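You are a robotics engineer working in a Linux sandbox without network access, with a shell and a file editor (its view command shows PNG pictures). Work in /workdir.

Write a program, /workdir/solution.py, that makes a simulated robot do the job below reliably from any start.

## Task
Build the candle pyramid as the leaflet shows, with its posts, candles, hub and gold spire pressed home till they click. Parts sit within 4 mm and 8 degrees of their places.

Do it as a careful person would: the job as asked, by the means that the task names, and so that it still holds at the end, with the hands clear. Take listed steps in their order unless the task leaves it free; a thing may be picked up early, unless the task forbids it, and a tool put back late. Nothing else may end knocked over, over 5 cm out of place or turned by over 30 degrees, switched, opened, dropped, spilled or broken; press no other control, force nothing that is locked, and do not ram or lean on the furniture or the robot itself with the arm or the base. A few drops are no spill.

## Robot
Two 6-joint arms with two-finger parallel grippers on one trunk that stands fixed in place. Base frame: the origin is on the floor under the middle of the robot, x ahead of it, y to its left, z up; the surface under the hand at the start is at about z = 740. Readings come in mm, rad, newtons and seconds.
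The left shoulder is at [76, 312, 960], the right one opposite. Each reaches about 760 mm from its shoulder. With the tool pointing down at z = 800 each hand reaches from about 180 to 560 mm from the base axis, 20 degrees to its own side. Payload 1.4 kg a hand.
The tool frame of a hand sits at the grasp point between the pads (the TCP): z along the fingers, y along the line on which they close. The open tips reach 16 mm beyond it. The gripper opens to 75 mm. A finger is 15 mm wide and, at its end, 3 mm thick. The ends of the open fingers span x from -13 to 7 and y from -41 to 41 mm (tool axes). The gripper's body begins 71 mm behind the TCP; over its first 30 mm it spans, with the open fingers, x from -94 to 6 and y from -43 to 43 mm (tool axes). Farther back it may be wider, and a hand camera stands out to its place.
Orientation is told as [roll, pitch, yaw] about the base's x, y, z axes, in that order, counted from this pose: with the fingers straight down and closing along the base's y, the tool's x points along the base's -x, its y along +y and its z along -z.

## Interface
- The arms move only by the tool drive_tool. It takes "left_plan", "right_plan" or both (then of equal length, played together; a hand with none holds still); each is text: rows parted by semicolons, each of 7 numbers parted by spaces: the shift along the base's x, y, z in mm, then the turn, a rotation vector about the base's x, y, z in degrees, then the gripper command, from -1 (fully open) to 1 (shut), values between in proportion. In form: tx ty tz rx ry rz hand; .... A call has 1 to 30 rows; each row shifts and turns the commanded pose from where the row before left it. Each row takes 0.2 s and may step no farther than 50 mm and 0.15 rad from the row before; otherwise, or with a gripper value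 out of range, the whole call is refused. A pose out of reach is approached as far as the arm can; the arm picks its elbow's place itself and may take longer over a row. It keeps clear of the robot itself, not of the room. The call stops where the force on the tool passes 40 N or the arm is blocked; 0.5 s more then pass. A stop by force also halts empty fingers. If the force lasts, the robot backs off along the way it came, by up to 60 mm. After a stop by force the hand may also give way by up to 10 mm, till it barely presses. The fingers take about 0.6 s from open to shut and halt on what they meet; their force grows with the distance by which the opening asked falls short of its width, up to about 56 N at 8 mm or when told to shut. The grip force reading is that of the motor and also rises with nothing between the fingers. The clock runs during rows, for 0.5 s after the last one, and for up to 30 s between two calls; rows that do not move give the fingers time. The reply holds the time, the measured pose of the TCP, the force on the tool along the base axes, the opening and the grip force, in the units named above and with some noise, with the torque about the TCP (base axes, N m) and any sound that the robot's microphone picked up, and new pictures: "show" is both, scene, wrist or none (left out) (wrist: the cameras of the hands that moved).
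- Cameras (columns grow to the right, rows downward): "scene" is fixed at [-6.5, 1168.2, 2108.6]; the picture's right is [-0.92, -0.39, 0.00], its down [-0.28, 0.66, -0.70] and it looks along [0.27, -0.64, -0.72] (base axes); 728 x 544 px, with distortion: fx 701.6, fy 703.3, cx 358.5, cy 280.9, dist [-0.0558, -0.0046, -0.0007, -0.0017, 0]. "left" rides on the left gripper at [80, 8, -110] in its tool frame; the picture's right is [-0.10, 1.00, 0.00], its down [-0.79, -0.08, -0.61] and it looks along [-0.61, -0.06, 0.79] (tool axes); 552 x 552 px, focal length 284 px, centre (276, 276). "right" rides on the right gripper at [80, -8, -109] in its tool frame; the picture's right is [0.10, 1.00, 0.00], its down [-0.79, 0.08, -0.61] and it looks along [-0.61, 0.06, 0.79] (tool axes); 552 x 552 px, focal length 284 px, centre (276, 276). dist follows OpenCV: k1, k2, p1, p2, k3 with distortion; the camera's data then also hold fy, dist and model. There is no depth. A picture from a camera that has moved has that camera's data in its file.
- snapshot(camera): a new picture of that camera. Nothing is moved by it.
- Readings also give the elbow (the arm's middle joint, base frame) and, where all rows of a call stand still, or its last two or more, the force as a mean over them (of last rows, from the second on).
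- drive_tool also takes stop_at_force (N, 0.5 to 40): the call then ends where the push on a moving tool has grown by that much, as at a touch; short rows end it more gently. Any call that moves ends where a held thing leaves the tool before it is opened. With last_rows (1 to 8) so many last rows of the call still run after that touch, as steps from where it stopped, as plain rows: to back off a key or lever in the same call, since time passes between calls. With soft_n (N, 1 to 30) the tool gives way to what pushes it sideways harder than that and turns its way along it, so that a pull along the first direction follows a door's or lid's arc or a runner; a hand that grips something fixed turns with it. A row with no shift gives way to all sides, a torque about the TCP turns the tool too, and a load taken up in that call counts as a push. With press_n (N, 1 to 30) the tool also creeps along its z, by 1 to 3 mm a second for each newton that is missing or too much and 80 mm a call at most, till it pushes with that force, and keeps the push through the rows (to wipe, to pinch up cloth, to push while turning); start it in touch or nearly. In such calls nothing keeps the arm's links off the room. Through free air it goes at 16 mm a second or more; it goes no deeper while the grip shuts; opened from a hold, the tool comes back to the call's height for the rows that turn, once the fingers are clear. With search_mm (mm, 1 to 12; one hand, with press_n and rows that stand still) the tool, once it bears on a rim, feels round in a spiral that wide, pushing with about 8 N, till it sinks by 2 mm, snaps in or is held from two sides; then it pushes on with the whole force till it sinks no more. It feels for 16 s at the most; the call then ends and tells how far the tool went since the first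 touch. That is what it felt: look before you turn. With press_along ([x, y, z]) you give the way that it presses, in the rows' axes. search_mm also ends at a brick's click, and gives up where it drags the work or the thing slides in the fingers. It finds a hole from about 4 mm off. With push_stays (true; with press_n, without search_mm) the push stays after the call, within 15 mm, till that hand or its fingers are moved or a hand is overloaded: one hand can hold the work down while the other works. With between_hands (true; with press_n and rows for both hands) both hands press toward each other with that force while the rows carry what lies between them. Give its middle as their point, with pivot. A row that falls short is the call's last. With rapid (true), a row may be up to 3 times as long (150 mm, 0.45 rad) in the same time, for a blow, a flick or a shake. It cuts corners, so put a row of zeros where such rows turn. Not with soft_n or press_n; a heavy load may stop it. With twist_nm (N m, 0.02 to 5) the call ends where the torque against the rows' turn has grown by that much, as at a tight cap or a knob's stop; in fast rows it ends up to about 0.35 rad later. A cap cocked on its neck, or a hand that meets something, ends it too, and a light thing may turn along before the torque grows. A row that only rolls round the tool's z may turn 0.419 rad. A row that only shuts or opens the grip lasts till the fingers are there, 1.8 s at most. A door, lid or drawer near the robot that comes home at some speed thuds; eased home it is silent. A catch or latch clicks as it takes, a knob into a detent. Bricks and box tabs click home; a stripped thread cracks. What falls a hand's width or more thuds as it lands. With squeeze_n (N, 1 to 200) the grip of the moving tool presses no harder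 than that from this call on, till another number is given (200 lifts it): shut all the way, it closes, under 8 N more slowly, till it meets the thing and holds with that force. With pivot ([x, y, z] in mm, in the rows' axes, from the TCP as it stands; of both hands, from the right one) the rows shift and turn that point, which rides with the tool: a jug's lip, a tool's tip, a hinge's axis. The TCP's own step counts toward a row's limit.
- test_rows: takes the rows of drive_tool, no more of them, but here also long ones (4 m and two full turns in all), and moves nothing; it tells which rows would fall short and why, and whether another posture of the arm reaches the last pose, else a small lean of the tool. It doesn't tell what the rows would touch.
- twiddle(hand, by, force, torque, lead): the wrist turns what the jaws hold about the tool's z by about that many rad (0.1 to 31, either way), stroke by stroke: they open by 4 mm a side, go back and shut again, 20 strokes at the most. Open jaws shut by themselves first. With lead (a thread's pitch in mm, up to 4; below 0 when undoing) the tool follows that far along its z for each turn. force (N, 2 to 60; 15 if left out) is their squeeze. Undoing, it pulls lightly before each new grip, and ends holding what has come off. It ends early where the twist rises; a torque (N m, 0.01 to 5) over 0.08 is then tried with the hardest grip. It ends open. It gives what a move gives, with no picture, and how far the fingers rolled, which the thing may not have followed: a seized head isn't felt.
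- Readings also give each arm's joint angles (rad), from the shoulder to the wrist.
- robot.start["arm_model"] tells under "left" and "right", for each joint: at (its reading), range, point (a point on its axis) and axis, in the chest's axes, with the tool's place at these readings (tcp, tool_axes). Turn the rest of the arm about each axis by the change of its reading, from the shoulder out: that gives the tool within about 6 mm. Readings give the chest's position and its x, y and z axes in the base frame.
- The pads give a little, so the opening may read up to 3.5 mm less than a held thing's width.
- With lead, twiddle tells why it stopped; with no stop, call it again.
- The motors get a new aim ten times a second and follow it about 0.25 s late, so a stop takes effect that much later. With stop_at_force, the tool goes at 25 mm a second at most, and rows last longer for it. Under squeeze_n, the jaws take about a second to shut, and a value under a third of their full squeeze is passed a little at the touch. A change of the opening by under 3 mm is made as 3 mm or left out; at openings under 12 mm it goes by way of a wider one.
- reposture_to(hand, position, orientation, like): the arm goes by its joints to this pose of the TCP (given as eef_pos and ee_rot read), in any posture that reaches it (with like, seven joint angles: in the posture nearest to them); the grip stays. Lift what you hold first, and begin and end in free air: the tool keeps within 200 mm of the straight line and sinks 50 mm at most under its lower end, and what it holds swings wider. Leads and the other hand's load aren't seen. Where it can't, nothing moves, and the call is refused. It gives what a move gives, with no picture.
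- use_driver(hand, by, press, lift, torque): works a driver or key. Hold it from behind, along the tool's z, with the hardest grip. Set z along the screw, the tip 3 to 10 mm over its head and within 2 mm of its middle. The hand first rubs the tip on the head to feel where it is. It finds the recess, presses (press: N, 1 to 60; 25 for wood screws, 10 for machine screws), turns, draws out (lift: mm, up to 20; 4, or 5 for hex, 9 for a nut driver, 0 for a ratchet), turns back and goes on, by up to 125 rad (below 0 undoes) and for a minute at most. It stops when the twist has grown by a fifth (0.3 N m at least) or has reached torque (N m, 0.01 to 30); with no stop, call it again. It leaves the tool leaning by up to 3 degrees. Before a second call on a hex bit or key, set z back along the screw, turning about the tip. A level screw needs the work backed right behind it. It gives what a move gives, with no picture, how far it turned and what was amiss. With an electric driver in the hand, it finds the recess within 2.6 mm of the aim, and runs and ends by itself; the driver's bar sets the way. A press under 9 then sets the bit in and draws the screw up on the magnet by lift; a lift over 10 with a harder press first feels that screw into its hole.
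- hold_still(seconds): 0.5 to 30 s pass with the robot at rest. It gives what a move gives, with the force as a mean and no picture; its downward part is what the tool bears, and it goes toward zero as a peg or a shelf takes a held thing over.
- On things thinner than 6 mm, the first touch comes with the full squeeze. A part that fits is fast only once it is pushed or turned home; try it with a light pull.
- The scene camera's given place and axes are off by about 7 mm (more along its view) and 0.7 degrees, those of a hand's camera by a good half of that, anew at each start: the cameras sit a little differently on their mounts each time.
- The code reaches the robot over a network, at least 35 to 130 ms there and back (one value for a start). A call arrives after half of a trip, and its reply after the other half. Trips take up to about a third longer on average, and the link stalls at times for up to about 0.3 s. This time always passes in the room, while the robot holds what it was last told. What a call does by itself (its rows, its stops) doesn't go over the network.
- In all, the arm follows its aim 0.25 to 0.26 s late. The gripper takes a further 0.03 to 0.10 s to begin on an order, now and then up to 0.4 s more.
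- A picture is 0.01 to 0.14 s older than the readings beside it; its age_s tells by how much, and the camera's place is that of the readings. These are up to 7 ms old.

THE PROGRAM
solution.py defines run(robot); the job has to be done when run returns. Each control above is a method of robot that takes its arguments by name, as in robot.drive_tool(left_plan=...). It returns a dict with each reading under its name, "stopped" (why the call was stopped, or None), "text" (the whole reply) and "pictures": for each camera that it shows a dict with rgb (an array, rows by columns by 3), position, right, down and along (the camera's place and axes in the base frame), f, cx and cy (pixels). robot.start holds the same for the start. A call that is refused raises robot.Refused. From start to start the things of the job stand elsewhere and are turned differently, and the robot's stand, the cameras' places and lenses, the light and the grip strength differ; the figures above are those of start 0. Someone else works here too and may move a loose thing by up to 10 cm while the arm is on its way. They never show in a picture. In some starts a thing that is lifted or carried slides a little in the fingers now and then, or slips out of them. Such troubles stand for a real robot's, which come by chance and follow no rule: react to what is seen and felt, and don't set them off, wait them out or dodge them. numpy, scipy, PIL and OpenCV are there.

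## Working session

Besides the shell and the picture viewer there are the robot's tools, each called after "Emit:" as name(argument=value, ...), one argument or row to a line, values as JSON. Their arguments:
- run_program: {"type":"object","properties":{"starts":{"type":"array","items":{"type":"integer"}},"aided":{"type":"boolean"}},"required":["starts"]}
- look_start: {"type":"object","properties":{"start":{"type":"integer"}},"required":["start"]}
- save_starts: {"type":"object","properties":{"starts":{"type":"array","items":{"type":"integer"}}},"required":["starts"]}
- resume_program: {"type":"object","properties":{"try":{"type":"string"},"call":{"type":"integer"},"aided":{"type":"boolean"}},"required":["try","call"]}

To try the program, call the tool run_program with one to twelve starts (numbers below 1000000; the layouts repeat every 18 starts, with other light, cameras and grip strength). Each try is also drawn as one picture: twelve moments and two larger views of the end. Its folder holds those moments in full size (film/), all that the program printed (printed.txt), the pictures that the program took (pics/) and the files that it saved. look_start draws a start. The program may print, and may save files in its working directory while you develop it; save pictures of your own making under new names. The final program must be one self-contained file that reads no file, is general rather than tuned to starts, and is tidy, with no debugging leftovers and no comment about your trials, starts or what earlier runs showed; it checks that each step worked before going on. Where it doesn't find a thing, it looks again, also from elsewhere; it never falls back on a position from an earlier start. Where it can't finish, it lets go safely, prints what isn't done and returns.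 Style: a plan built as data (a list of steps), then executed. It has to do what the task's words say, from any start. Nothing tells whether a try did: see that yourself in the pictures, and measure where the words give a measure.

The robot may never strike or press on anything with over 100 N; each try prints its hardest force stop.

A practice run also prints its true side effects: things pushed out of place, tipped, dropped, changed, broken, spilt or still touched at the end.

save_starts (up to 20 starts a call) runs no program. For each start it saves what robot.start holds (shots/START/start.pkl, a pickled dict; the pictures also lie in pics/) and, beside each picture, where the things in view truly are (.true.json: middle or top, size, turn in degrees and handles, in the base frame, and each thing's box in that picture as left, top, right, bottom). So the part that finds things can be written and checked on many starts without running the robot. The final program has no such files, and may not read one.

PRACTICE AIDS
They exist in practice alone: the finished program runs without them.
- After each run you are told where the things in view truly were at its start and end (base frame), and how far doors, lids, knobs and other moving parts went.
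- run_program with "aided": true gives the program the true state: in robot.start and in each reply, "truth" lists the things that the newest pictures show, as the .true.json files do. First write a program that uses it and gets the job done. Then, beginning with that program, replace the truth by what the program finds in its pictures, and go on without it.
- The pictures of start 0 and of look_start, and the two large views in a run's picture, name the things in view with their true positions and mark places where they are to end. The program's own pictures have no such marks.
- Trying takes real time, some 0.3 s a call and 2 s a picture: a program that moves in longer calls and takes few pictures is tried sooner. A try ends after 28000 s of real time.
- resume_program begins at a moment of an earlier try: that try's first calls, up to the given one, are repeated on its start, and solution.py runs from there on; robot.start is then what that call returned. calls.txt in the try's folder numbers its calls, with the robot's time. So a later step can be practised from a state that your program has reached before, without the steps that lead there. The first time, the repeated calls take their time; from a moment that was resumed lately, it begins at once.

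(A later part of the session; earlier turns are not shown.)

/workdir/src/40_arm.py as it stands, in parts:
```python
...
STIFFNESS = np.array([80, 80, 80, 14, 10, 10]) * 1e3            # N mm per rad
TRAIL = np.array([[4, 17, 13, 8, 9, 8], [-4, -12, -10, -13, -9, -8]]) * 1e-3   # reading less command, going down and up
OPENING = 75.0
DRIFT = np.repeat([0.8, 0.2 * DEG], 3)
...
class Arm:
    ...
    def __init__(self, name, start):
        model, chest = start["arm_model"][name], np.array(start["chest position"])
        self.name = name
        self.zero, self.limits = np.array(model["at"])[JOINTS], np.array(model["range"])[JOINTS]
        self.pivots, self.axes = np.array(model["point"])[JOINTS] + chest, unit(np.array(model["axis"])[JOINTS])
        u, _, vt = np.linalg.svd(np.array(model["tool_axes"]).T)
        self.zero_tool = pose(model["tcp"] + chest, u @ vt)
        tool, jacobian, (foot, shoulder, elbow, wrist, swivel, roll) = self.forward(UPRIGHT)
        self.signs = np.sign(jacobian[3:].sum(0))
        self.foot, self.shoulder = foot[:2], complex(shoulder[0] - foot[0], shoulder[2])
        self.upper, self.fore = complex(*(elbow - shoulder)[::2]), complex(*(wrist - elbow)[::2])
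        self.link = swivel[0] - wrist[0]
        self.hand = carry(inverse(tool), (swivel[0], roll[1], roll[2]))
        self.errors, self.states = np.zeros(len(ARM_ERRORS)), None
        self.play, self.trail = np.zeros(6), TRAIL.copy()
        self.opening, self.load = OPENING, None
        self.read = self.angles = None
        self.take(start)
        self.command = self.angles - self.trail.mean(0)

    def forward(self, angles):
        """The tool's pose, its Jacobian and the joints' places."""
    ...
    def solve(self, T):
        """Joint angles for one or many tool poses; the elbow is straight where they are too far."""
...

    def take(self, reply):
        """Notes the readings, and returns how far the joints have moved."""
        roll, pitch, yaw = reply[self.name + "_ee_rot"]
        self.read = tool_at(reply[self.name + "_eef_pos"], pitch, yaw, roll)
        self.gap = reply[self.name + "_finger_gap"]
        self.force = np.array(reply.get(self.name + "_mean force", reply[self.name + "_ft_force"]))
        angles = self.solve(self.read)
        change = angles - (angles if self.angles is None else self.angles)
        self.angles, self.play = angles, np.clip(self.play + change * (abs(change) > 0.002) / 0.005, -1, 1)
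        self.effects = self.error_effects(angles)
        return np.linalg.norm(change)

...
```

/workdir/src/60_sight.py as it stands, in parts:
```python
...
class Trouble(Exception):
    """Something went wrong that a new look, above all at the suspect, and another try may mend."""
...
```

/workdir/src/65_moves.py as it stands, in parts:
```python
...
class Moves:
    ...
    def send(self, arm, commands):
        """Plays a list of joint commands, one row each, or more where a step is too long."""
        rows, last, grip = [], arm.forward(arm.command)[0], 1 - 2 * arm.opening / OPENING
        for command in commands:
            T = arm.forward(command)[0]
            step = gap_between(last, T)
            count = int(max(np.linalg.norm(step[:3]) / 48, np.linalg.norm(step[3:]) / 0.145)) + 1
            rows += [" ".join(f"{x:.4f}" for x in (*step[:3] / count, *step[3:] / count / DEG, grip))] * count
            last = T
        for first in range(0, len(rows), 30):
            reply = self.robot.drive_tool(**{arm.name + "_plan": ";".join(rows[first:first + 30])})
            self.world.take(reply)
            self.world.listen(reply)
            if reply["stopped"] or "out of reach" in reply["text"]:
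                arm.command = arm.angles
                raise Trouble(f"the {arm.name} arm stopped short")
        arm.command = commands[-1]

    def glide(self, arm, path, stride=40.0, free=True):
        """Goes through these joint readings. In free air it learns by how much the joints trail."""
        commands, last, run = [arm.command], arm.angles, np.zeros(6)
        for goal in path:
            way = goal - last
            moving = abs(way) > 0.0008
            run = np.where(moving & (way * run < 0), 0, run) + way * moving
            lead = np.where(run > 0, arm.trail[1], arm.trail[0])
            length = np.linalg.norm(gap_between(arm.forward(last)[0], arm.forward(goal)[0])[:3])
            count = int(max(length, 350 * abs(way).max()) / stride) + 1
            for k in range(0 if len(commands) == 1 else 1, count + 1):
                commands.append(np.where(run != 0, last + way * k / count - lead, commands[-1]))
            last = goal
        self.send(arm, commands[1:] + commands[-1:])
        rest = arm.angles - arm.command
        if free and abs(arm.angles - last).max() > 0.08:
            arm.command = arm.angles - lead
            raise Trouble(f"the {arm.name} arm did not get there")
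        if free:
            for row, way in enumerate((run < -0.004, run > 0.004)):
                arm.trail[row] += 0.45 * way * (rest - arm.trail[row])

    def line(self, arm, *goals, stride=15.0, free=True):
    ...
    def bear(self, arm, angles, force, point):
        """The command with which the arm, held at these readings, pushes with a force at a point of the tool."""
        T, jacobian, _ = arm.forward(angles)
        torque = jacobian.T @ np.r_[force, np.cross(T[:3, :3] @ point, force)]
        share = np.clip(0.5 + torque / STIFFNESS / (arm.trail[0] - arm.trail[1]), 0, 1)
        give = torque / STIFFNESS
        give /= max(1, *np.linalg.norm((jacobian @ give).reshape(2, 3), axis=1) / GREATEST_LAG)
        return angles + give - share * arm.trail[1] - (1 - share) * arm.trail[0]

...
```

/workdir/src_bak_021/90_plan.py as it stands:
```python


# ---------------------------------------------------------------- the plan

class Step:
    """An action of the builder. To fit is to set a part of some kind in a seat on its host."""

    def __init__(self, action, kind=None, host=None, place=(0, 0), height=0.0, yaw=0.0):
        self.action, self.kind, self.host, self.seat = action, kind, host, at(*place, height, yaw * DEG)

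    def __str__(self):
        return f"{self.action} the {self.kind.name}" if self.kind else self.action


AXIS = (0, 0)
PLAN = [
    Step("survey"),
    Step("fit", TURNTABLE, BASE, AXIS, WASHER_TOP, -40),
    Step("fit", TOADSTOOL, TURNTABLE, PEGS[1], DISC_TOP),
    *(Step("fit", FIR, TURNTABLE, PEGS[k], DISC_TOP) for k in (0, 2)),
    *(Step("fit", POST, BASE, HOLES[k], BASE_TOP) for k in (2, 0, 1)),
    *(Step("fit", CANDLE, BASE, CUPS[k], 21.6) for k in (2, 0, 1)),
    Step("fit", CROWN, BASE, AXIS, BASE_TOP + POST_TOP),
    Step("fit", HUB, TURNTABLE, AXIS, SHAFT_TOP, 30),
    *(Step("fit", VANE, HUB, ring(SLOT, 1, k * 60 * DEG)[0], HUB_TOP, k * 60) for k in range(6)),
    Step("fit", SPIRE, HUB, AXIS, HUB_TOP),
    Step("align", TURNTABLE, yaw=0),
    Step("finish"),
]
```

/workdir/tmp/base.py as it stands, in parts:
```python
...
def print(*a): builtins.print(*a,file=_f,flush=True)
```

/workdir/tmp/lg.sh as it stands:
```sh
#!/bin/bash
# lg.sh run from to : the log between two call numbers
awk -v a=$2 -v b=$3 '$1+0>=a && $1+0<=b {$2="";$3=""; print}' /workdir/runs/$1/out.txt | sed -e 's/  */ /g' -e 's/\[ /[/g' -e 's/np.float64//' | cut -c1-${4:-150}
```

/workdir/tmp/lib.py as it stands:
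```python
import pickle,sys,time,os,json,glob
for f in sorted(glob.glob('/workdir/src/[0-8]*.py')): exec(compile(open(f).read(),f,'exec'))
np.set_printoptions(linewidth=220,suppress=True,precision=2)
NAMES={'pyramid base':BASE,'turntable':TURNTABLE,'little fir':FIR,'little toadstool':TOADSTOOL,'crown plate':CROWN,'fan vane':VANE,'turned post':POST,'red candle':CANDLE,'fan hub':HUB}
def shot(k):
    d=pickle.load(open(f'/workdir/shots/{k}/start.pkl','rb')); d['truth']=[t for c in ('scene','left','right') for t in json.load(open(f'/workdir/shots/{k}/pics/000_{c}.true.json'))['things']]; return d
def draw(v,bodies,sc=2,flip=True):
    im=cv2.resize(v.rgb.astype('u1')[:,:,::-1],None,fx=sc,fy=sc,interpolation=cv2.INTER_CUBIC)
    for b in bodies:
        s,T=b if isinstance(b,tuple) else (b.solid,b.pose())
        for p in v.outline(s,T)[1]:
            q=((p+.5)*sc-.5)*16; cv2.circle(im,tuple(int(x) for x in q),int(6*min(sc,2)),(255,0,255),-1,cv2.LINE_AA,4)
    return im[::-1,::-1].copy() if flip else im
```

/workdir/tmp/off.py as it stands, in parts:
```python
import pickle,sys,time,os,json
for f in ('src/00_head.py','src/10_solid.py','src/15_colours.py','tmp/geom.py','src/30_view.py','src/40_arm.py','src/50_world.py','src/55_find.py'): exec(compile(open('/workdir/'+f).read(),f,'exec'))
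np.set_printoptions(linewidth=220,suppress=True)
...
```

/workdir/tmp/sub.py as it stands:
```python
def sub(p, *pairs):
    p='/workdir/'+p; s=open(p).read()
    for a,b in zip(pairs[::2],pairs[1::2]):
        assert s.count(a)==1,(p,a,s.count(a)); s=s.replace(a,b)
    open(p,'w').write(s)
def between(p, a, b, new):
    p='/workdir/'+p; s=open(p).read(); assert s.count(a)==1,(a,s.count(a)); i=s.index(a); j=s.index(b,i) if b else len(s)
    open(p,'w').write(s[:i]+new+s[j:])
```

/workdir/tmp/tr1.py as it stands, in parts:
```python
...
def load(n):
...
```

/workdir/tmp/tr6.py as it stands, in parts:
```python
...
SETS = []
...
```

View /workdir/start0/pics/000_scene.png

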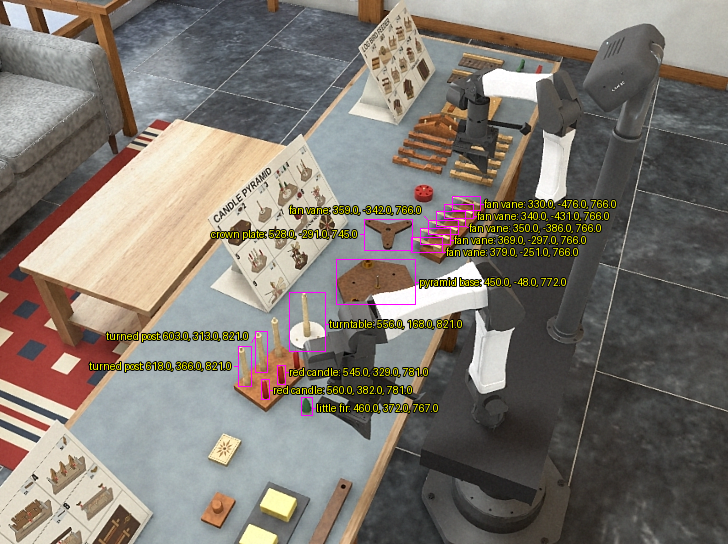

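```bash
cd /workdir && cat tmp/ck.py; ls runs/026_start101 | head -20; ls runs/026_start101/film; python tmp/z1.py 101 107 2>&1 | tail -40
```

```text
exec(open('/workdir/tmp/lib.py').read()); exec(open('/workdir/src/90_plan.py').read())
_d = open('/workdir/tmp/dev.py').read(); exec(_d[_d.index('class Pack('):_d.index('def key(')])
def load(f):
    u = Unpack(open(f, 'rb')); u.robot = None; return u.load()[0]
calls.txt
ck_107.8_467_-20_849_276_-330_996.pkl
ck_189.9_470_-15_861_275_-330_996.pkl
ck_265.7_470_-12_863_274_-330_996.pkl
ck_268.1_470_-13_864_274_-330_996.pkl
ck_311.5_468_-100_932_274_-330_996.pkl
ck_351.4_561_-20_931_274_-330_996.pkl
ck_387.6_454_18_932_274_-330_996.pkl
ck_40.8_389_94_969_278_-329_996.pkl
ck_452.5_285_326_1003_555_-112_868.pkl
ck_486.9_529_48_874_279_-329_994.pkl
ck_524.5_410_-50_879_278_-329_994.pkl
ck_614.6_284_327_1000_522_-38_946.pkl
ck_656.9_283_326_1000_496_-43_978.pkl
ck_76.9_498_-36_962_277_-330_996.pkl
film
film.png
out.txt
p0006.pkl
p0008.pkl
00_0s.png
01_35s.png
02_59s.png
03_93s.png
04_132s.png
05_170s.png
06_211s.png
07_268s.png
08_337s.png
09_464s.png
10_575s.png
11_677s.png
== 101 14 base [503.54 -35.15] rotor -170.2829826522626 seat -71.79312660288285 radial 30.842588932476662 516.5995354791575
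pick  [ 287. -476.]  0.9   x    x    x    x    x    x    x 
pick  [ 295. -431.]  0.4  1.5   x    x    x    x    -    - 
pick  [ 302. -386.]  0.4  0.5   x    x    x    -    -    - 
pick  [ 310. -340.]  0.4  0.2  2.0   x    x    -    -    - 
pick  [ 318. -295.]  0.4  0.3  0.9   x    x    x    -    - 
pick  [ 326. -250.]  0.4  0.3  0.2  1.5   x    x    x    - 
place -30   -    -    -    -    -   1.3  0.6  0.7
place -15   -    -    -    -    -   0.8  0.4  0.5
place 0   -    -    -    -    -   0.7  0.3  0.5
place 15   -    -    -    -    -   1.0  0.4  0.6
place 30   -    -    -    -    -   2.0  0.8  0.8
turn 0.0
== 107 15 base [464.42 -73.98] rotor -53.411362457280774 seat 97.5279623519986 radial 29.189411337885822 463.24535807402367
pick  [ 316. -434.]  0.5  0.4  1.3   x    x    x    x    x 
pick  [ 307. -389.]  0.5  0.4   x    x    x    x    -    - 
pick  [ 297. -344.]  0.4  1.0   x    x    x    -    -    - 
pick  [ 288. -299.]  0.8   x    x    x    -    -    -    - 
pick  [ 279. -254.]  0.9   x    x    x    -    -    -    - 
place -30   -    -    -   1.7  0.9  1.2  1.7  2.0
place -15   -    -    -   1.2  0.7  1.1  1.5  1.8
place 0   -    -    -   1.1  0.7  1.0  1.5  1.7
place 15   -    -    -   1.3  0.7  1.1  1.5  1.8
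place 30   -    -    -   1.8  1.0  1.2  1.6  2.0
turn 0.0
```

```bash
cd /workdir && cat > tmp/tr8.py <<'E'
exec(open("/workdir/tmp/tr6.py").read().rsplit("if __name__", 1)[0])
X = np.array([(abs(r['J'][2, 1]), r['g'][1]) for R in SETS for r in R])
c = np.polyfit(X[:, 0], X[:, 1], 1); print(c.tolist(), X.mean(0), X.std(0), np.std(X[:, 1] - np.polyval(c, X[:, 0])))
E
python tmp/tr8.py; cat tmp/tr1.py | head -40
```

```text
[0.022570505748872604, -3.5993390570202872] [367.6   4.7] [63.8  1.7] 0.830760348943075
exec(open('/workdir/tmp/lib.py').read())
def load(n):
    data, model, st = pickle.load(open(f'/workdir/runs/027_start{n}/trail.pkl', 'rb'))
    arms = {h: Arm(h, st) for h in HANDS}
    rows = []
    for name, tag, (a0, c0), cmds, a1, F, trail in data:
        allc = np.vstack([c0, cmds]); d = np.diff(allc, axis=0); run = np.zeros(6)
        for w in d:
            mv = abs(w) > 1e-5; run = np.where(mv & (w * run < 0), 0, run) + w * mv
        rows.append(dict(arm=arms[name], name=name, tag=tag, a0=a0, a1=a1, c=cmds[-1], run=run, rest=a1 - cmds[-1], F=F, trail=trail, last=d[-2] if len(d) > 1 else d[-1]))
    return rows
if __name__ == '__main__':
  np.set_printoptions(precision=1)
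  for n in (104, 102):
    rows = load(n)
    for r in [r for r in rows if r['name'] == 'right'][1:50]:
        print('%-6s' % r['tag'], 'q', np.round(r['a1'], 2)[[1, 2, 3]] * 100, ' '.join('%s%5.1f' % ('^' if u > 0.003 else 'v' if u < -0.003 else '.', x * 1e3) for u, x in zip(r['a1'] - r['a0'] if r['tag'] != 'swoop' else r['run'], r['rest'])), ' moved', (r['a1'] - r['a0']) * 1e3 if r['tag'] in ('rest', 'lower') else '')
    break
```

```bash
cd /workdir && cp -r src tmp/src_026 && cat > tmp/e1.py <<'E'
exec(open('/workdir/tmp/sub.py').read())
sub('src/40_arm.py',
'''TRAIL = np.array([[4, 17, 13, 8, 9, 8], [-4, -12, -10, -13, -9, -8]]) * 1e-3   # reading less command, going down and up
''',
'''FRICTION = np.array([3.7, 9.5, 13, 12.5, 7, 6.5]) * 1e-3        # by how much a joint stays behind its command
SCATTER = np.array([2.5, 3.7, 5.3, 5.3, 3, 2.6]) * 1e-3         # and how much that differs from move to move
SHOULDER = np.eye(6)[1]
SHIFT_AND_TURN = np.repeat([1.0, 2.5e-3, 0.0], [3, 3, 6])
''',
'''        self.play, self.trail = np.zeros(6), TRAIL.copy()
''',
'''        self.play, self.friction = np.zeros(6), FRICTION
        self.doubt = np.diag(np.r_[np.zeros(6), [1.2e-3] * 6] ** 2)
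''',
'''        self.command = self.angles - self.trail.mean(0)
''',
'''        self.halt()
''',
'''    def take(self, reply):
''',
'''    def trail(self, angles):
        """Reading less command after each joint has gone down, and up. The shoulder sags, and rubs more the more it bears."""
        lever = abs(self.forward(angles)[1][2, 1])
        friction = self.friction + SHOULDER * 2.3e-5 * (lever - 340)
        return 0.004 * SHOULDER + np.array([friction, -friction])

    def halt(self):
        """The robot has set its command to about where the arm is."""
        self.command = self.angles
        self.doubt += np.diag((6 * SHIFT_AND_TURN) ** 2)

    def learn(self, run):
        """Corrects the command as it is believed to be, and the friction, by where a free move has ended."""
        went = abs(run) > 0.004
        H = np.hstack([np.linalg.inv(self.forward(self.angles)[1]), -np.diag(np.sign(run))])
        miss = (self.angles - self.command - np.choose(run > 0, self.trail(self.angles)))[went]
        self.doubt += np.diag((0.18 * SHIFT_AND_TURN) ** 2)
        variance = H[went] @ self.doubt @ H[went].T + np.diag((SCATTER * (1 + 0.5 * (abs(run).max() > 0.3)))[went] ** 2)
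        surprise = max(1, miss @ np.linalg.solve(variance, miss) / 20)
        gain = self.doubt @ H[went].T @ np.linalg.inv(variance * surprise)
        change = gain @ miss
        self.doubt -= gain @ H[went] @ self.doubt
        self.command, self.friction = self.command + H[:, :6] @ change[:6], self.friction + change[6:]

    def take(self, reply):
''')
sub('src/65_moves.py',
'''                arm.command = arm.angles
                raise Trouble(f"the {arm.name} arm stopped short")''',
'''                arm.halt()
                raise Trouble(f"the {arm.name} arm stopped short")''',
'''        commands, last, run = [arm.command], arm.angles, np.zeros(6)
''',
'''        commands, last, run, trail = [arm.command], arm.angles, np.zeros(6), arm.trail(path[-1])
''',
'''            lead = np.where(run > 0, arm.trail[1], arm.trail[0])
''',
'''            lead = np.choose(run > 0, trail)
''',
'''        rest = arm.angles - arm.command
        if free and abs(arm.angles - last).max() > 0.08:
            arm.command = arm.angles - lead
            raise Trouble(f"the {arm.name} arm did not get there")
        if free:
            for row, way in enumerate((run < -0.004, run > 0.004)):
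                arm.trail[row] += 0.45 * way * (rest - arm.trail[row])
''',
'''        if free and abs(arm.angles - last).max() > 0.08:
            raise Trouble(f"the {arm.name} arm did not get there")
        if free:
            arm.learn(run)
''',
'''        share = np.clip(0.5 + torque / STIFFNESS / (arm.trail[0] - arm.trail[1]), 0, 1)
        give = torque / STIFFNESS
''',
'''        give, (down, up) = torque / STIFFNESS, arm.trail(angles)
        share = np.clip(0.5 + give / (down - up), 0, 1)
''',
'''        return angles + give - share * arm.trail[1] - (1 - share) * arm.trail[0]''',
'''        return angles + give - share * up - (1 - share) * down''')
E
python tmp/e1.py; grep -n "did not get there" runs/0[12]*/out.txt | head; bash tmp/lg.sh 026_start104 700 725 170
```

```text
runs/017_start12/out.txt:842:545  932 2196    TROUBLE the right arm did not get there
runs/017_start3/out.txt:632:473  828 2084    TROUBLE the right arm did not get there
runs/017_start3/out.txt:638:476  833 2106    TROUBLE the right arm did not get there
runs/017_start9/out.txt:688:521  927 2607    TROUBLE the right arm did not get there
runs/026_start104/out.txt:910:716 1197 3127    TROUBLE the right arm did not get there
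runs/026_start104/out.txt:921:719 1202 3159        TROUBLE the right arm did not get there
700 look right vane 0.74/23 hub 0.85/28 base 0.89/30 OFF [-3.5 0.53 11.51] tilt 9.1 hand [5.33 -0.27 16.77]
702 look right vane 0.68/23 hub 0.85/30 base 0.90/32 OFF [-3.63 0.45 11.24] tilt 9.1 hand [5.32 -0.29 16.81]
704 look right vane 0.77/23 hub 0.83/32 base 0.90/31 OFF [-3.93 0.3 11.72] tilt 9.0 hand [5.29 -0.33 16.86]
705 line <471.0 -43.0 965.5 p34 h44> err [0.48 0.44 -0.32] F [-0.2 0.1 0.9] OFF [-3.22 0.21 11.19] tilt 8.8
706 line <469.4 -44.6 961.8 p39 h43> err [-2.64 2.54 2.58] F [1.7 1. -0.1] OFF [-2.74 3.82 10.77] tilt 3.8
706 sink -1
707 line <466.8 -42.0 958.9 p39 h44> err [-0.45 0.44 1.06] F [0.5 0.1 0.2] OFF [-2.6 4.42 6.35] tilt 3.7
708 line <466.3 -41.7 954.4 p39 h44> err [0.94 -0.13 1.74] F [0.6 0.5 1.8] OFF [-2.14 3.49 2.61] tilt 3.4
709 line <466.8 -42.3 952.6 p39 h44> err [0.35 0.9 2.4 ] F [0.6 -1. 1.3] OFF [-1.81 3.76 1.4 ] tilt 3.4
709 bottom_out
709 let_go right hub
710 relax F [0.7 -0.8 0.5] OFF [-1.63 4.66 2.31] tilt 3.4
711 grip 16.50 gap 13.2 F [0.48 -0.69 -0.16]
712 line <467.7 -40.7 1001.1 p39 h44> err [-3.52 -2.17 -2.81] F [0.6 -0.2 -2.2]
713 best_spin -30
713 mend vane ((0.24555016377131905), 69) <477.7 -43.5 939.1 p3 h14>
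713 TROUBLE the vane does not show where it should
713 look right vane 0.25/69 base 0.28/12 vane 0.11/58 vane 0.16/51 vane 0.26/76 vane 0.25/54 vane 0.30/84 post 0.16/46 hub 0.07/43
713 recover vane
714 relax F [0.9 -0.2 -1. ]
715 line <463.2 -43.7 1046.7 p38 h44> err [-4.13 -2.13 -6.65] F [-0.9 -0.9 -1.8]
716 TROUBLE the right arm did not get there
716 recover None
717 relax F [3.7 0. 10.9]
718 line <465.0 -46.7 1051.0 p38 h30> err [-23.31 -11.56 -37. ] F [2. -1.3 7.9]
718 fit fit the vane
718 misfit 4.39 aside 1.94 high 0.8 deg, clicks 5
718 aim fit the vane
718 turn_rotor 0.47 0.21
718 stroke_plan (0.16 right <71.4 -0.0 12.1 p29 h180> vane vane 0.63)
718 stroke right <71.4 -0.0 12.1 p29 h180> vane vane 0.63
718 reach right vane <71.4 -0.0 12.1 p29 h180> 43.00
719 TROUBLE the right arm did not get there
719 recover None
720 relax F [4.4 -4. 19. ]
721 line <404.0 -73.5 1060.8 p38 h12> err [-32.41 -10.65 -39.73] F [1.7 -4.8 17.5]
721 fit fit the vane
721 misfit 4.39 aside 1.94 high 0.8 deg, clicks 5
721 aim fit the vane
721 turn_rotor 0.47 0.21
721 stroke_plan (0.16 right <71.4 -0.0 12.1 p29 h180> vane vane 0.63)
721 stroke right <71.4 -0.0 12.1 p29 h180> vane vane 0.63
721 reach right vane <71.4 -0.0 12.1 p29 h180> 43.00
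722 !! stopped in row 5 (right hand): the force on the tool passed its limit at 42 N (the readings are from after the stop); the commanded pose is now the measured one
722 TROUBLE the right arm stopped short
722 GAVE UP
```

```bash
cd /workdir && diff tmp/src_026/40_arm.py src/40_arm.py; diff tmp/src_026/65_moves.py src/65_moves.py; grep -n "trail\|TRAIL" src/*.py
```

```text
8c8,11
< TRAIL = np.array([[4, 17, 13, 8, 9, 8], [-4, -12, -10, -13, -9, -8]]) * 1e-3   # reading less command, going down and up
---
> FRICTION = np.array([3.7, 9.5, 13, 12.5, 7, 6.5]) * 1e-3        # by how much a joint stays behind its command
> SCATTER = np.array([2.5, 3.7, 5.3, 5.3, 3, 2.6]) * 1e-3         # and how much that differs from move to move
> SHOULDER = np.eye(6)[1]
> SHIFT_AND_TURN = np.repeat([1.0, 2.5e-3, 0.0], [3, 3, 6])
35c38,39
<         self.play, self.trail = np.zeros(6), TRAIL.copy()
---
>         self.play, self.friction = np.zeros(6), FRICTION
>         self.doubt = np.diag(np.r_[np.zeros(6), [1.2e-3] * 6] ** 2)
39c43
<         self.command = self.angles - self.trail.mean(0)
---
>         self.halt()
75a80,103
> 
>     def trail(self, angles):
>         """Reading less command after each joint has gone down, and up. The shoulder sags, and rubs more the more it bears."""
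>         lever = abs(self.forward(angles)[1][2, 1])
>         friction = self.friction + SHOULDER * 2.3e-5 * (lever - 340)
>         return 0.004 * SHOULDER + np.array([friction, -friction])
> 
>     def halt(self):
>         """The robot has set its command to about where the arm is."""
>         self.command = self.angles
>         self.doubt += np.diag((6 * SHIFT_AND_TURN) ** 2)
> 
>     def learn(self, run):
>         """Corrects the command as it is believed to be, and the friction, by where a free move has ended."""
>         went = abs(run) > 0.004
>         H = np.hstack([np.linalg.inv(self.forward(self.angles)[1]), -np.diag(np.sign(run))])
>         miss = (self.angles - self.command - np.choose(run > 0, self.trail(self.angles)))[went]
>         self.doubt += np.diag((0.18 * SHIFT_AND_TURN) ** 2)
>         variance = H[went] @ self.doubt @ H[went].T + np.diag((SCATTER * (1 + 0.5 * (abs(run).max() > 0.3)))[went] ** 2)
>         surprise = max(1, miss @ np.linalg.solve(variance, miss) / 20)
>         gain = self.doubt @ H[went].T @ np.linalg.inv(variance * surprise)
>         change = gain @ miss
>         self.doubt -= gain @ H[went] @ self.doubt
>         self.command, self.friction = self.command + H[:, :6] @ change[:6], self.friction + change[6:]
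52c52
<                 arm.command = arm.angles
---
>                 arm.halt()
58c58
<         commands, last, run = [arm.command], arm.angles, np.zeros(6)
---
>         commands, last, run, trail = [arm.command], arm.angles, np.zeros(6), arm.trail(path[-1])
63c63
<             lead = np.where(run > 0, arm.trail[1], arm.trail[0])
---
>             lead = np.choose(run > 0, trail)
70d69
<         rest = arm.angles - arm.command
72d70
<             arm.command = arm.angles - lead
75,76c73
<             for row, way in enumerate((run < -0.004, run > 0.004)):
<                 arm.trail[row] += 0.45 * way * (rest - arm.trail[row])
---
>             arm.learn(run)
113,114c110,111
<         share = np.clip(0.5 + torque / STIFFNESS / (arm.trail[0] - arm.trail[1]), 0, 1)
<         give = torque / STIFFNESS
---
>         give, (down, up) = torque / STIFFNESS, arm.trail(angles)
>         share = np.clip(0.5 + give / (down - up), 0, 1)
116c113
<         return angles + give - share * arm.trail[1] - (1 - share) * arm.trail[0]
---
>         return angles + give - share * up - (1 - share) * down
src/40_arm.py:81:    def trail(self, angles):
src/40_arm.py:96:        miss = (self.angles - self.command - np.choose(run > 0, self.trail(self.angles)))[went]
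src/65_moves.py:57:        """Goes through these joint readings. In free air it learns by how much the joints trail."""
src/65_moves.py:58:        commands, last, run, trail = [arm.command], arm.angles, np.zeros(6), arm.trail(path[-1])
src/65_moves.py:63:            lead = np.choose(run > 0, trail)
src/65_moves.py:110:        give, (down, up) = torque / STIFFNESS, arm.trail(angles)
```

```bash
cd /workdir && cat > tmp/z5.py <<'E'
import pickle, glob, numpy as np, re, os
np.set_printoptions(precision=1, suppress=True)
for d in sorted(glob.glob('/workdir/runs/026_*')):
    out = []
    for f in sorted(glob.glob(d + '/p*.pkl')):
        n = int(os.path.basename(f)[1:5])
        if not 280 < n < 420: continue
        rgb, name, cp, tp, gap, parts, truth = pickle.load(open(f, 'rb'))
        cr = [p for p in parts if p[0] == 'crown plate']
        if not cr or not cr[0][3] or cr[0][1][2, 3] < 880: continue
        B = [p[1] for p in parts if p[0] == 'base'][0]; T = [p[1] for p in parts if p[0] == 'turntable'][0]
        rel = np.linalg.inv(B) @ T @ (0, 0, 149.7, 1); c = np.linalg.inv(B) @ cr[0][1]
        out.append('%s|%s' % (rel[:2], c[:3, 3] - (0, 0, 145.8)))
    print(os.path.basename(d), *out[:7])
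E
python tmp/z5.py; bash tmp/lg.sh 026_start110 354 375 150
```

```text
026_start100 [-0.3  0.2]|[-4.2 -1.2 43.5] [-0.3  0.2]|[ 1.9 -1.6 27.3] [-0.3  0.3]|[ 1.4 -1.  27.3] [-0.3  0.3]|[ 0.1 -0.4 27.3] [-0.3  0.2]|[-0.6 -0.8 10.9]
026_start101 [-0.5  0.7]|[-2.5  0.9 45.7] [-0.5  0.7]|[ 0.2 -3.  27.9] [-0.5  0.7]|[-0.7 -0.4 27. ] [-0.5  0.7]|[ 0.2  1.  27.4] [-0.5  0.7]|[ 0.4  0.1 27.3] [-0.5  0.7]|[-1.9 -0.2 27.6] [-0.5  0.7]|[ 0.2 -0.4 10.7]
026_start102 [-0.4  0.2]|[ 2.3  3.8 54.6] [-0.4  0.2]|[ 3.7 -1.2 25.1]
026_start103 [-0.6  0.4]|[ 1.   1.4 53.8] [-0.6  0.4]|[ 0.6 -1.1 26.9] [-0.6  0.5]|[-0.3 -1.7 26.8] [-0.6  0.5]|[-0.3 -0.5 27. ] [-0.6  0.4]|[-0.4  0.7 27.9] [-0.6  0.4]|[-1.9 -0.8  8.2] [-0.7  0.4]|[-2.5 -1.8 11.3]
026_start104 [-0.1  0.5]|[-4.9  0.7 49.5] [-0.1  0.5]|[-2.5 -0.7 26.9] [-0.1  0.5]|[-2.4 -1.8 26.5] [-0.1  0.5]|[-1.2 -1.8 26.7] [-0.1  0.5]|[-2.2 -0.7 26.7] [-0.1  0.5]|[-0.3  0.8  7.6] [-0.1  0.5]|[-2.2 -1.4 10.6]
026_start105
026_start106 [-0.3  0.3]|[-4.4  0.2 47.2] [-0.3  0.2]|[ 0.9 -1.8 31.9] [-0.3  0.2]|[-0.  -0.5 28.4] [-0.4  0.2]|[-0.2 -1.1 11.9] [-0.4  0.2]|[ 0.3  0.9 13.9] [-0.4  0.2]|[-0.4 -0.1 12.8]
026_start107 [-0.   0.4]|[-4.4 -1.8 44.9] [-0.   0.4]|[-0.3 -2.1 27.8] [-0.   0.3]|[ 0.7 -1.6 27.2] [-0.   0.3]|[-0.4 -0.3 27.4] [-0.   0.3]|[ 0.2 -0.4 27.6] [-0.   0.3]|[-0.   0.1 12.9]
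026_start109 [-0.5  0.8]|[-4.6 -1.5 43. ] [-0.5  0.8]|[-0.5 -1.8 28.7] [-0.5  0.8]|[-0.8 -0.4 26.6] [-0.5  0.8]|[-0.8 -0.2  9.9]
026_start110 [-0.3  0.5]|[-2.6  1.8 49.4] [-0.3  0.5]|[ 0.3 -1.8 27.5] [-0.3  0.5]|[-1.7 -1.4 23.5] [-0.3  0.5]|[-1.3 -0.1 27. ]
354 CHECKPOINT before step 12 call 354 real 1255 s
354 === STEP 12 fit the crown plate
354 fit fit the crown plate
354 misfit 224.72 aside -146.02 high 5.1 deg, clicks 6
354 pick right crown plate <20.6 0.0 19.6 p29 h0>
354 reach right crown plate <20.6 0.0 19.6 p29 h0> 48.50
355 travel left <285.0 330.0 1000.0 p14 h0> [0.96 2.15 -1.12] q3 1.93
356 travel right <554.6 -292.1 804.5 p29 h6> [-1.89 -2.27 -0.86] q3 1.67
357 look right crown 0.83/160 base 0.79/69
358 line <554.0 -293.2 773.5 p29 h6> err [2.53 -0.81 2.1 ] F [-0.1 0.4 1.5]
359 look right crown 0.82/165 base 0.80/48
360 line <554.0 -293.5 759.5 p29 h6> err [1.01 -0.49 1.87] F [0.5 0.4 0. ]
362 grip 0.00 gap 37.9 F [-0.23 -0.6 2.84]
363 line <554.6 -293.4 807.7 p30 h6> err [-3.69 0.3 -9.49] F [0. 0.1 -0.7]
364 look right crown 0.77/164 base 0.79/55 hand [28.4 0.04 7.13]
364 seating
365 travel right <520.4 -68.1 956.2 p29 h11> [-0.96 -1.13 -2.6 ] q3 1.12
366 look right crown 0.77/166 base 0.82/97 OFF [-1.94 2.34 49.36] tilt 0.4 hand [28.43 0.1 7.22]
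366 enter 26 11
368 look right crown 0.67/162 base 0.68/90 OFF [-0.18 -1.85 27.45] tilt 0.9 hand [28.26 0.14 7.4 ]
370 mend crown plate ((0.7189001298611396), 152) <499.1 -74.6 909.4 p8 h10>
370 look right crown 0.72/152 base 0.84/96 OFF [-2.02 -0.88 23.47] tilt 8.5 hand [28.22 -0.02 4.42]
372 look right crown 0.65/155 base 0.67/91 OFF [-1.26 0.21 27.03] tilt 0.5 hand [28.22 -0.08 4.33]
373 line <518.6 -69.3 928.7 p37 h11> err [2.87 1.43 2.73] F [0.1 0.4 1.3] OFF [2.35 0.17 24.38] tilt 0.6
373 sink
374 !! stopped in row 5 (right hand): the held thing left the tool; the commanded pose is now the measured one
374 TROUBLE the right arm stopped short
374 recover None
375 relax F [-0.3 -0.4 0.3] OFF [2.28 -0.93 18.3 ] tilt 0.8
```

```bash
cd /workdir && bash tmp/lg.sh 026_start105 104 122 150; grep -l "left the tool\|slipped" runs/*/out.txt; bash tmp/lg.sh 026_start110 375 392 130 | head -30
```

```text
105 grip 0.00 gap 22.0 F [0.12 0.26 0.81]
106 line <364.4 244.1 787.8 p43 h-10> err [2.55 0.01 1.65] F [0.4 0.3 -2. ]
107 look left fir 0.72/52 base 0.79/51 hand [8.03 0.19 20.27]
107 seating
108 !! stopped in row 7 (left hand): the held thing left the tool; the commanded pose is now the measured one
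108 TROUBLE the left arm stopped short
108 recover None
109 relax F [-0.8 0.1 -0.6] OFF [-110.67 116.99 16.38] tilt 0.6
110 grip 30 gap 29.9 F [0.99 -0.41 -0.55]
111 line <462.7 95.3 857.6 p44 h-24> err [-0.29 0.2 2.13] F [0.2 0.1 -0.5]
112 travel left <393.4 120.5 933.4 p17 h-26> [0.21 0.43 4.19] q3 1.59
113 look left base 0.85/178
113 locate fir True <440.4 169.1 740.0 p0 h-13>
113 search
113 fit fit the fir
113 misfit 283.47 aside -30.59 high 0.3 deg, clicks 0
113 aim fit the fir
113 turn_rotor 1.38 0.21
113 pick left fir <-7.4 0.0 20.5 p44 h0>
113 reach left fir <-7.4 0.0 20.5 p44 h0> 38.00
114 travel left <433.2 170.7 830.0 p44 h-13> [0.01 -3.88 3.41] q3 2.31
115 look left fir 0.88/71 base 0.75/86
116 line <433.2 170.8 774.5 p44 h-13> err [1.15 -1.4 3.34] F [-0.2 -0.2 1.5]
117 look left fir 0.86/65 base 0.77/54
118 line <433.0 170.8 760.5 p44 h-13> err [-0.85 -0.8 0.92] F [0. 0.1 0.7]
119 grip 0.00 gap 22.0 F [0.36 -0.02 1.07]
120 line <433.2 170.4 790.4 p44 h-13> err [-0.36 1.59 -1.41] F [0. -0.2 -1.5] OFF [-184.43 156.95 -2.93] tilt 0.1
121 look left fir 0.76/50 base 0.70/72 OFF [-184.47 156.91 -2.67] tilt 1.0 hand [10.16 -0.15 20.7 ]
121 seating
122 travel left <468.6 -63.9 823.4 p44 h-48> [1.9 2.11 -1.86] q3 1.58
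runs/026_start105/out.txt
runs/026_start110/out.txt
375 relax F [-0.3 -0.4 0.3] OFF [2.28 -0.93 18.3 ] tilt 0.8
376 grip 30 gap 30.0 F [-0.21 -0.2 -0.26]
377 line <521.9 -69.0 975.4 p39 h11> err [-0.03 -0.22 -3.96] F [-0.2 0.1 -0.3]
378 travel right <422.6 -105.6 941.8 p17 h27> [-2.15 -2.82 -4.14] q3 1.48
379 look right base 0.73/183 post 0.45/40
379 locate crown plate False
379 search
380 travel right <408.8 -69.0 950.8 p10 h15> [0.85 -1.28 7.58] q3 1.21
381 look right base 0.80/187
381 locate crown plate False
381 TROUBLE the right arm finds no clear way
382 travel right <400.6 -137.6 933.5 p21 h52> [-3.16 0.24 -1.62] q3 1.78
383 look right base 0.53/165 post 0.33/58
383 locate crown plate False
384 travel right <285.0 -330.0 1000.0 p14 h0> [0.27 0.52 1.17] q3 1.97
385 travel left <407.7 68.9 949.5 p10 h-15> [-1.64 2.93 -6.65] q3 1.13
386 look left base 0.79/156
386 locate crown plate False
387 travel left <285.0 330.0 1000.0 p14 h0> [7.96 4.98 -2.17] q3 1.92
388 travel right <291.1 -78.7 950.8 p10 h24> [1.34 0.45 2.78] q3 1.74
389 look right base 0.86/157
389 locate crown plate False
390 travel right <285.0 -330.0 1000.0 p14 h0> [0.04 -0.05 0.93] q3 1.96
390 TROUBLE the left arm finds no clear way
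391 travel left <285.0 330.0 1000.0 p14 h0> [2.92 2.01 -0.65] q3 1.92
392 travel right <512.8 -129.9 933.4 p21 h46> [1.1 0.06 3.44] q3 1.15
```

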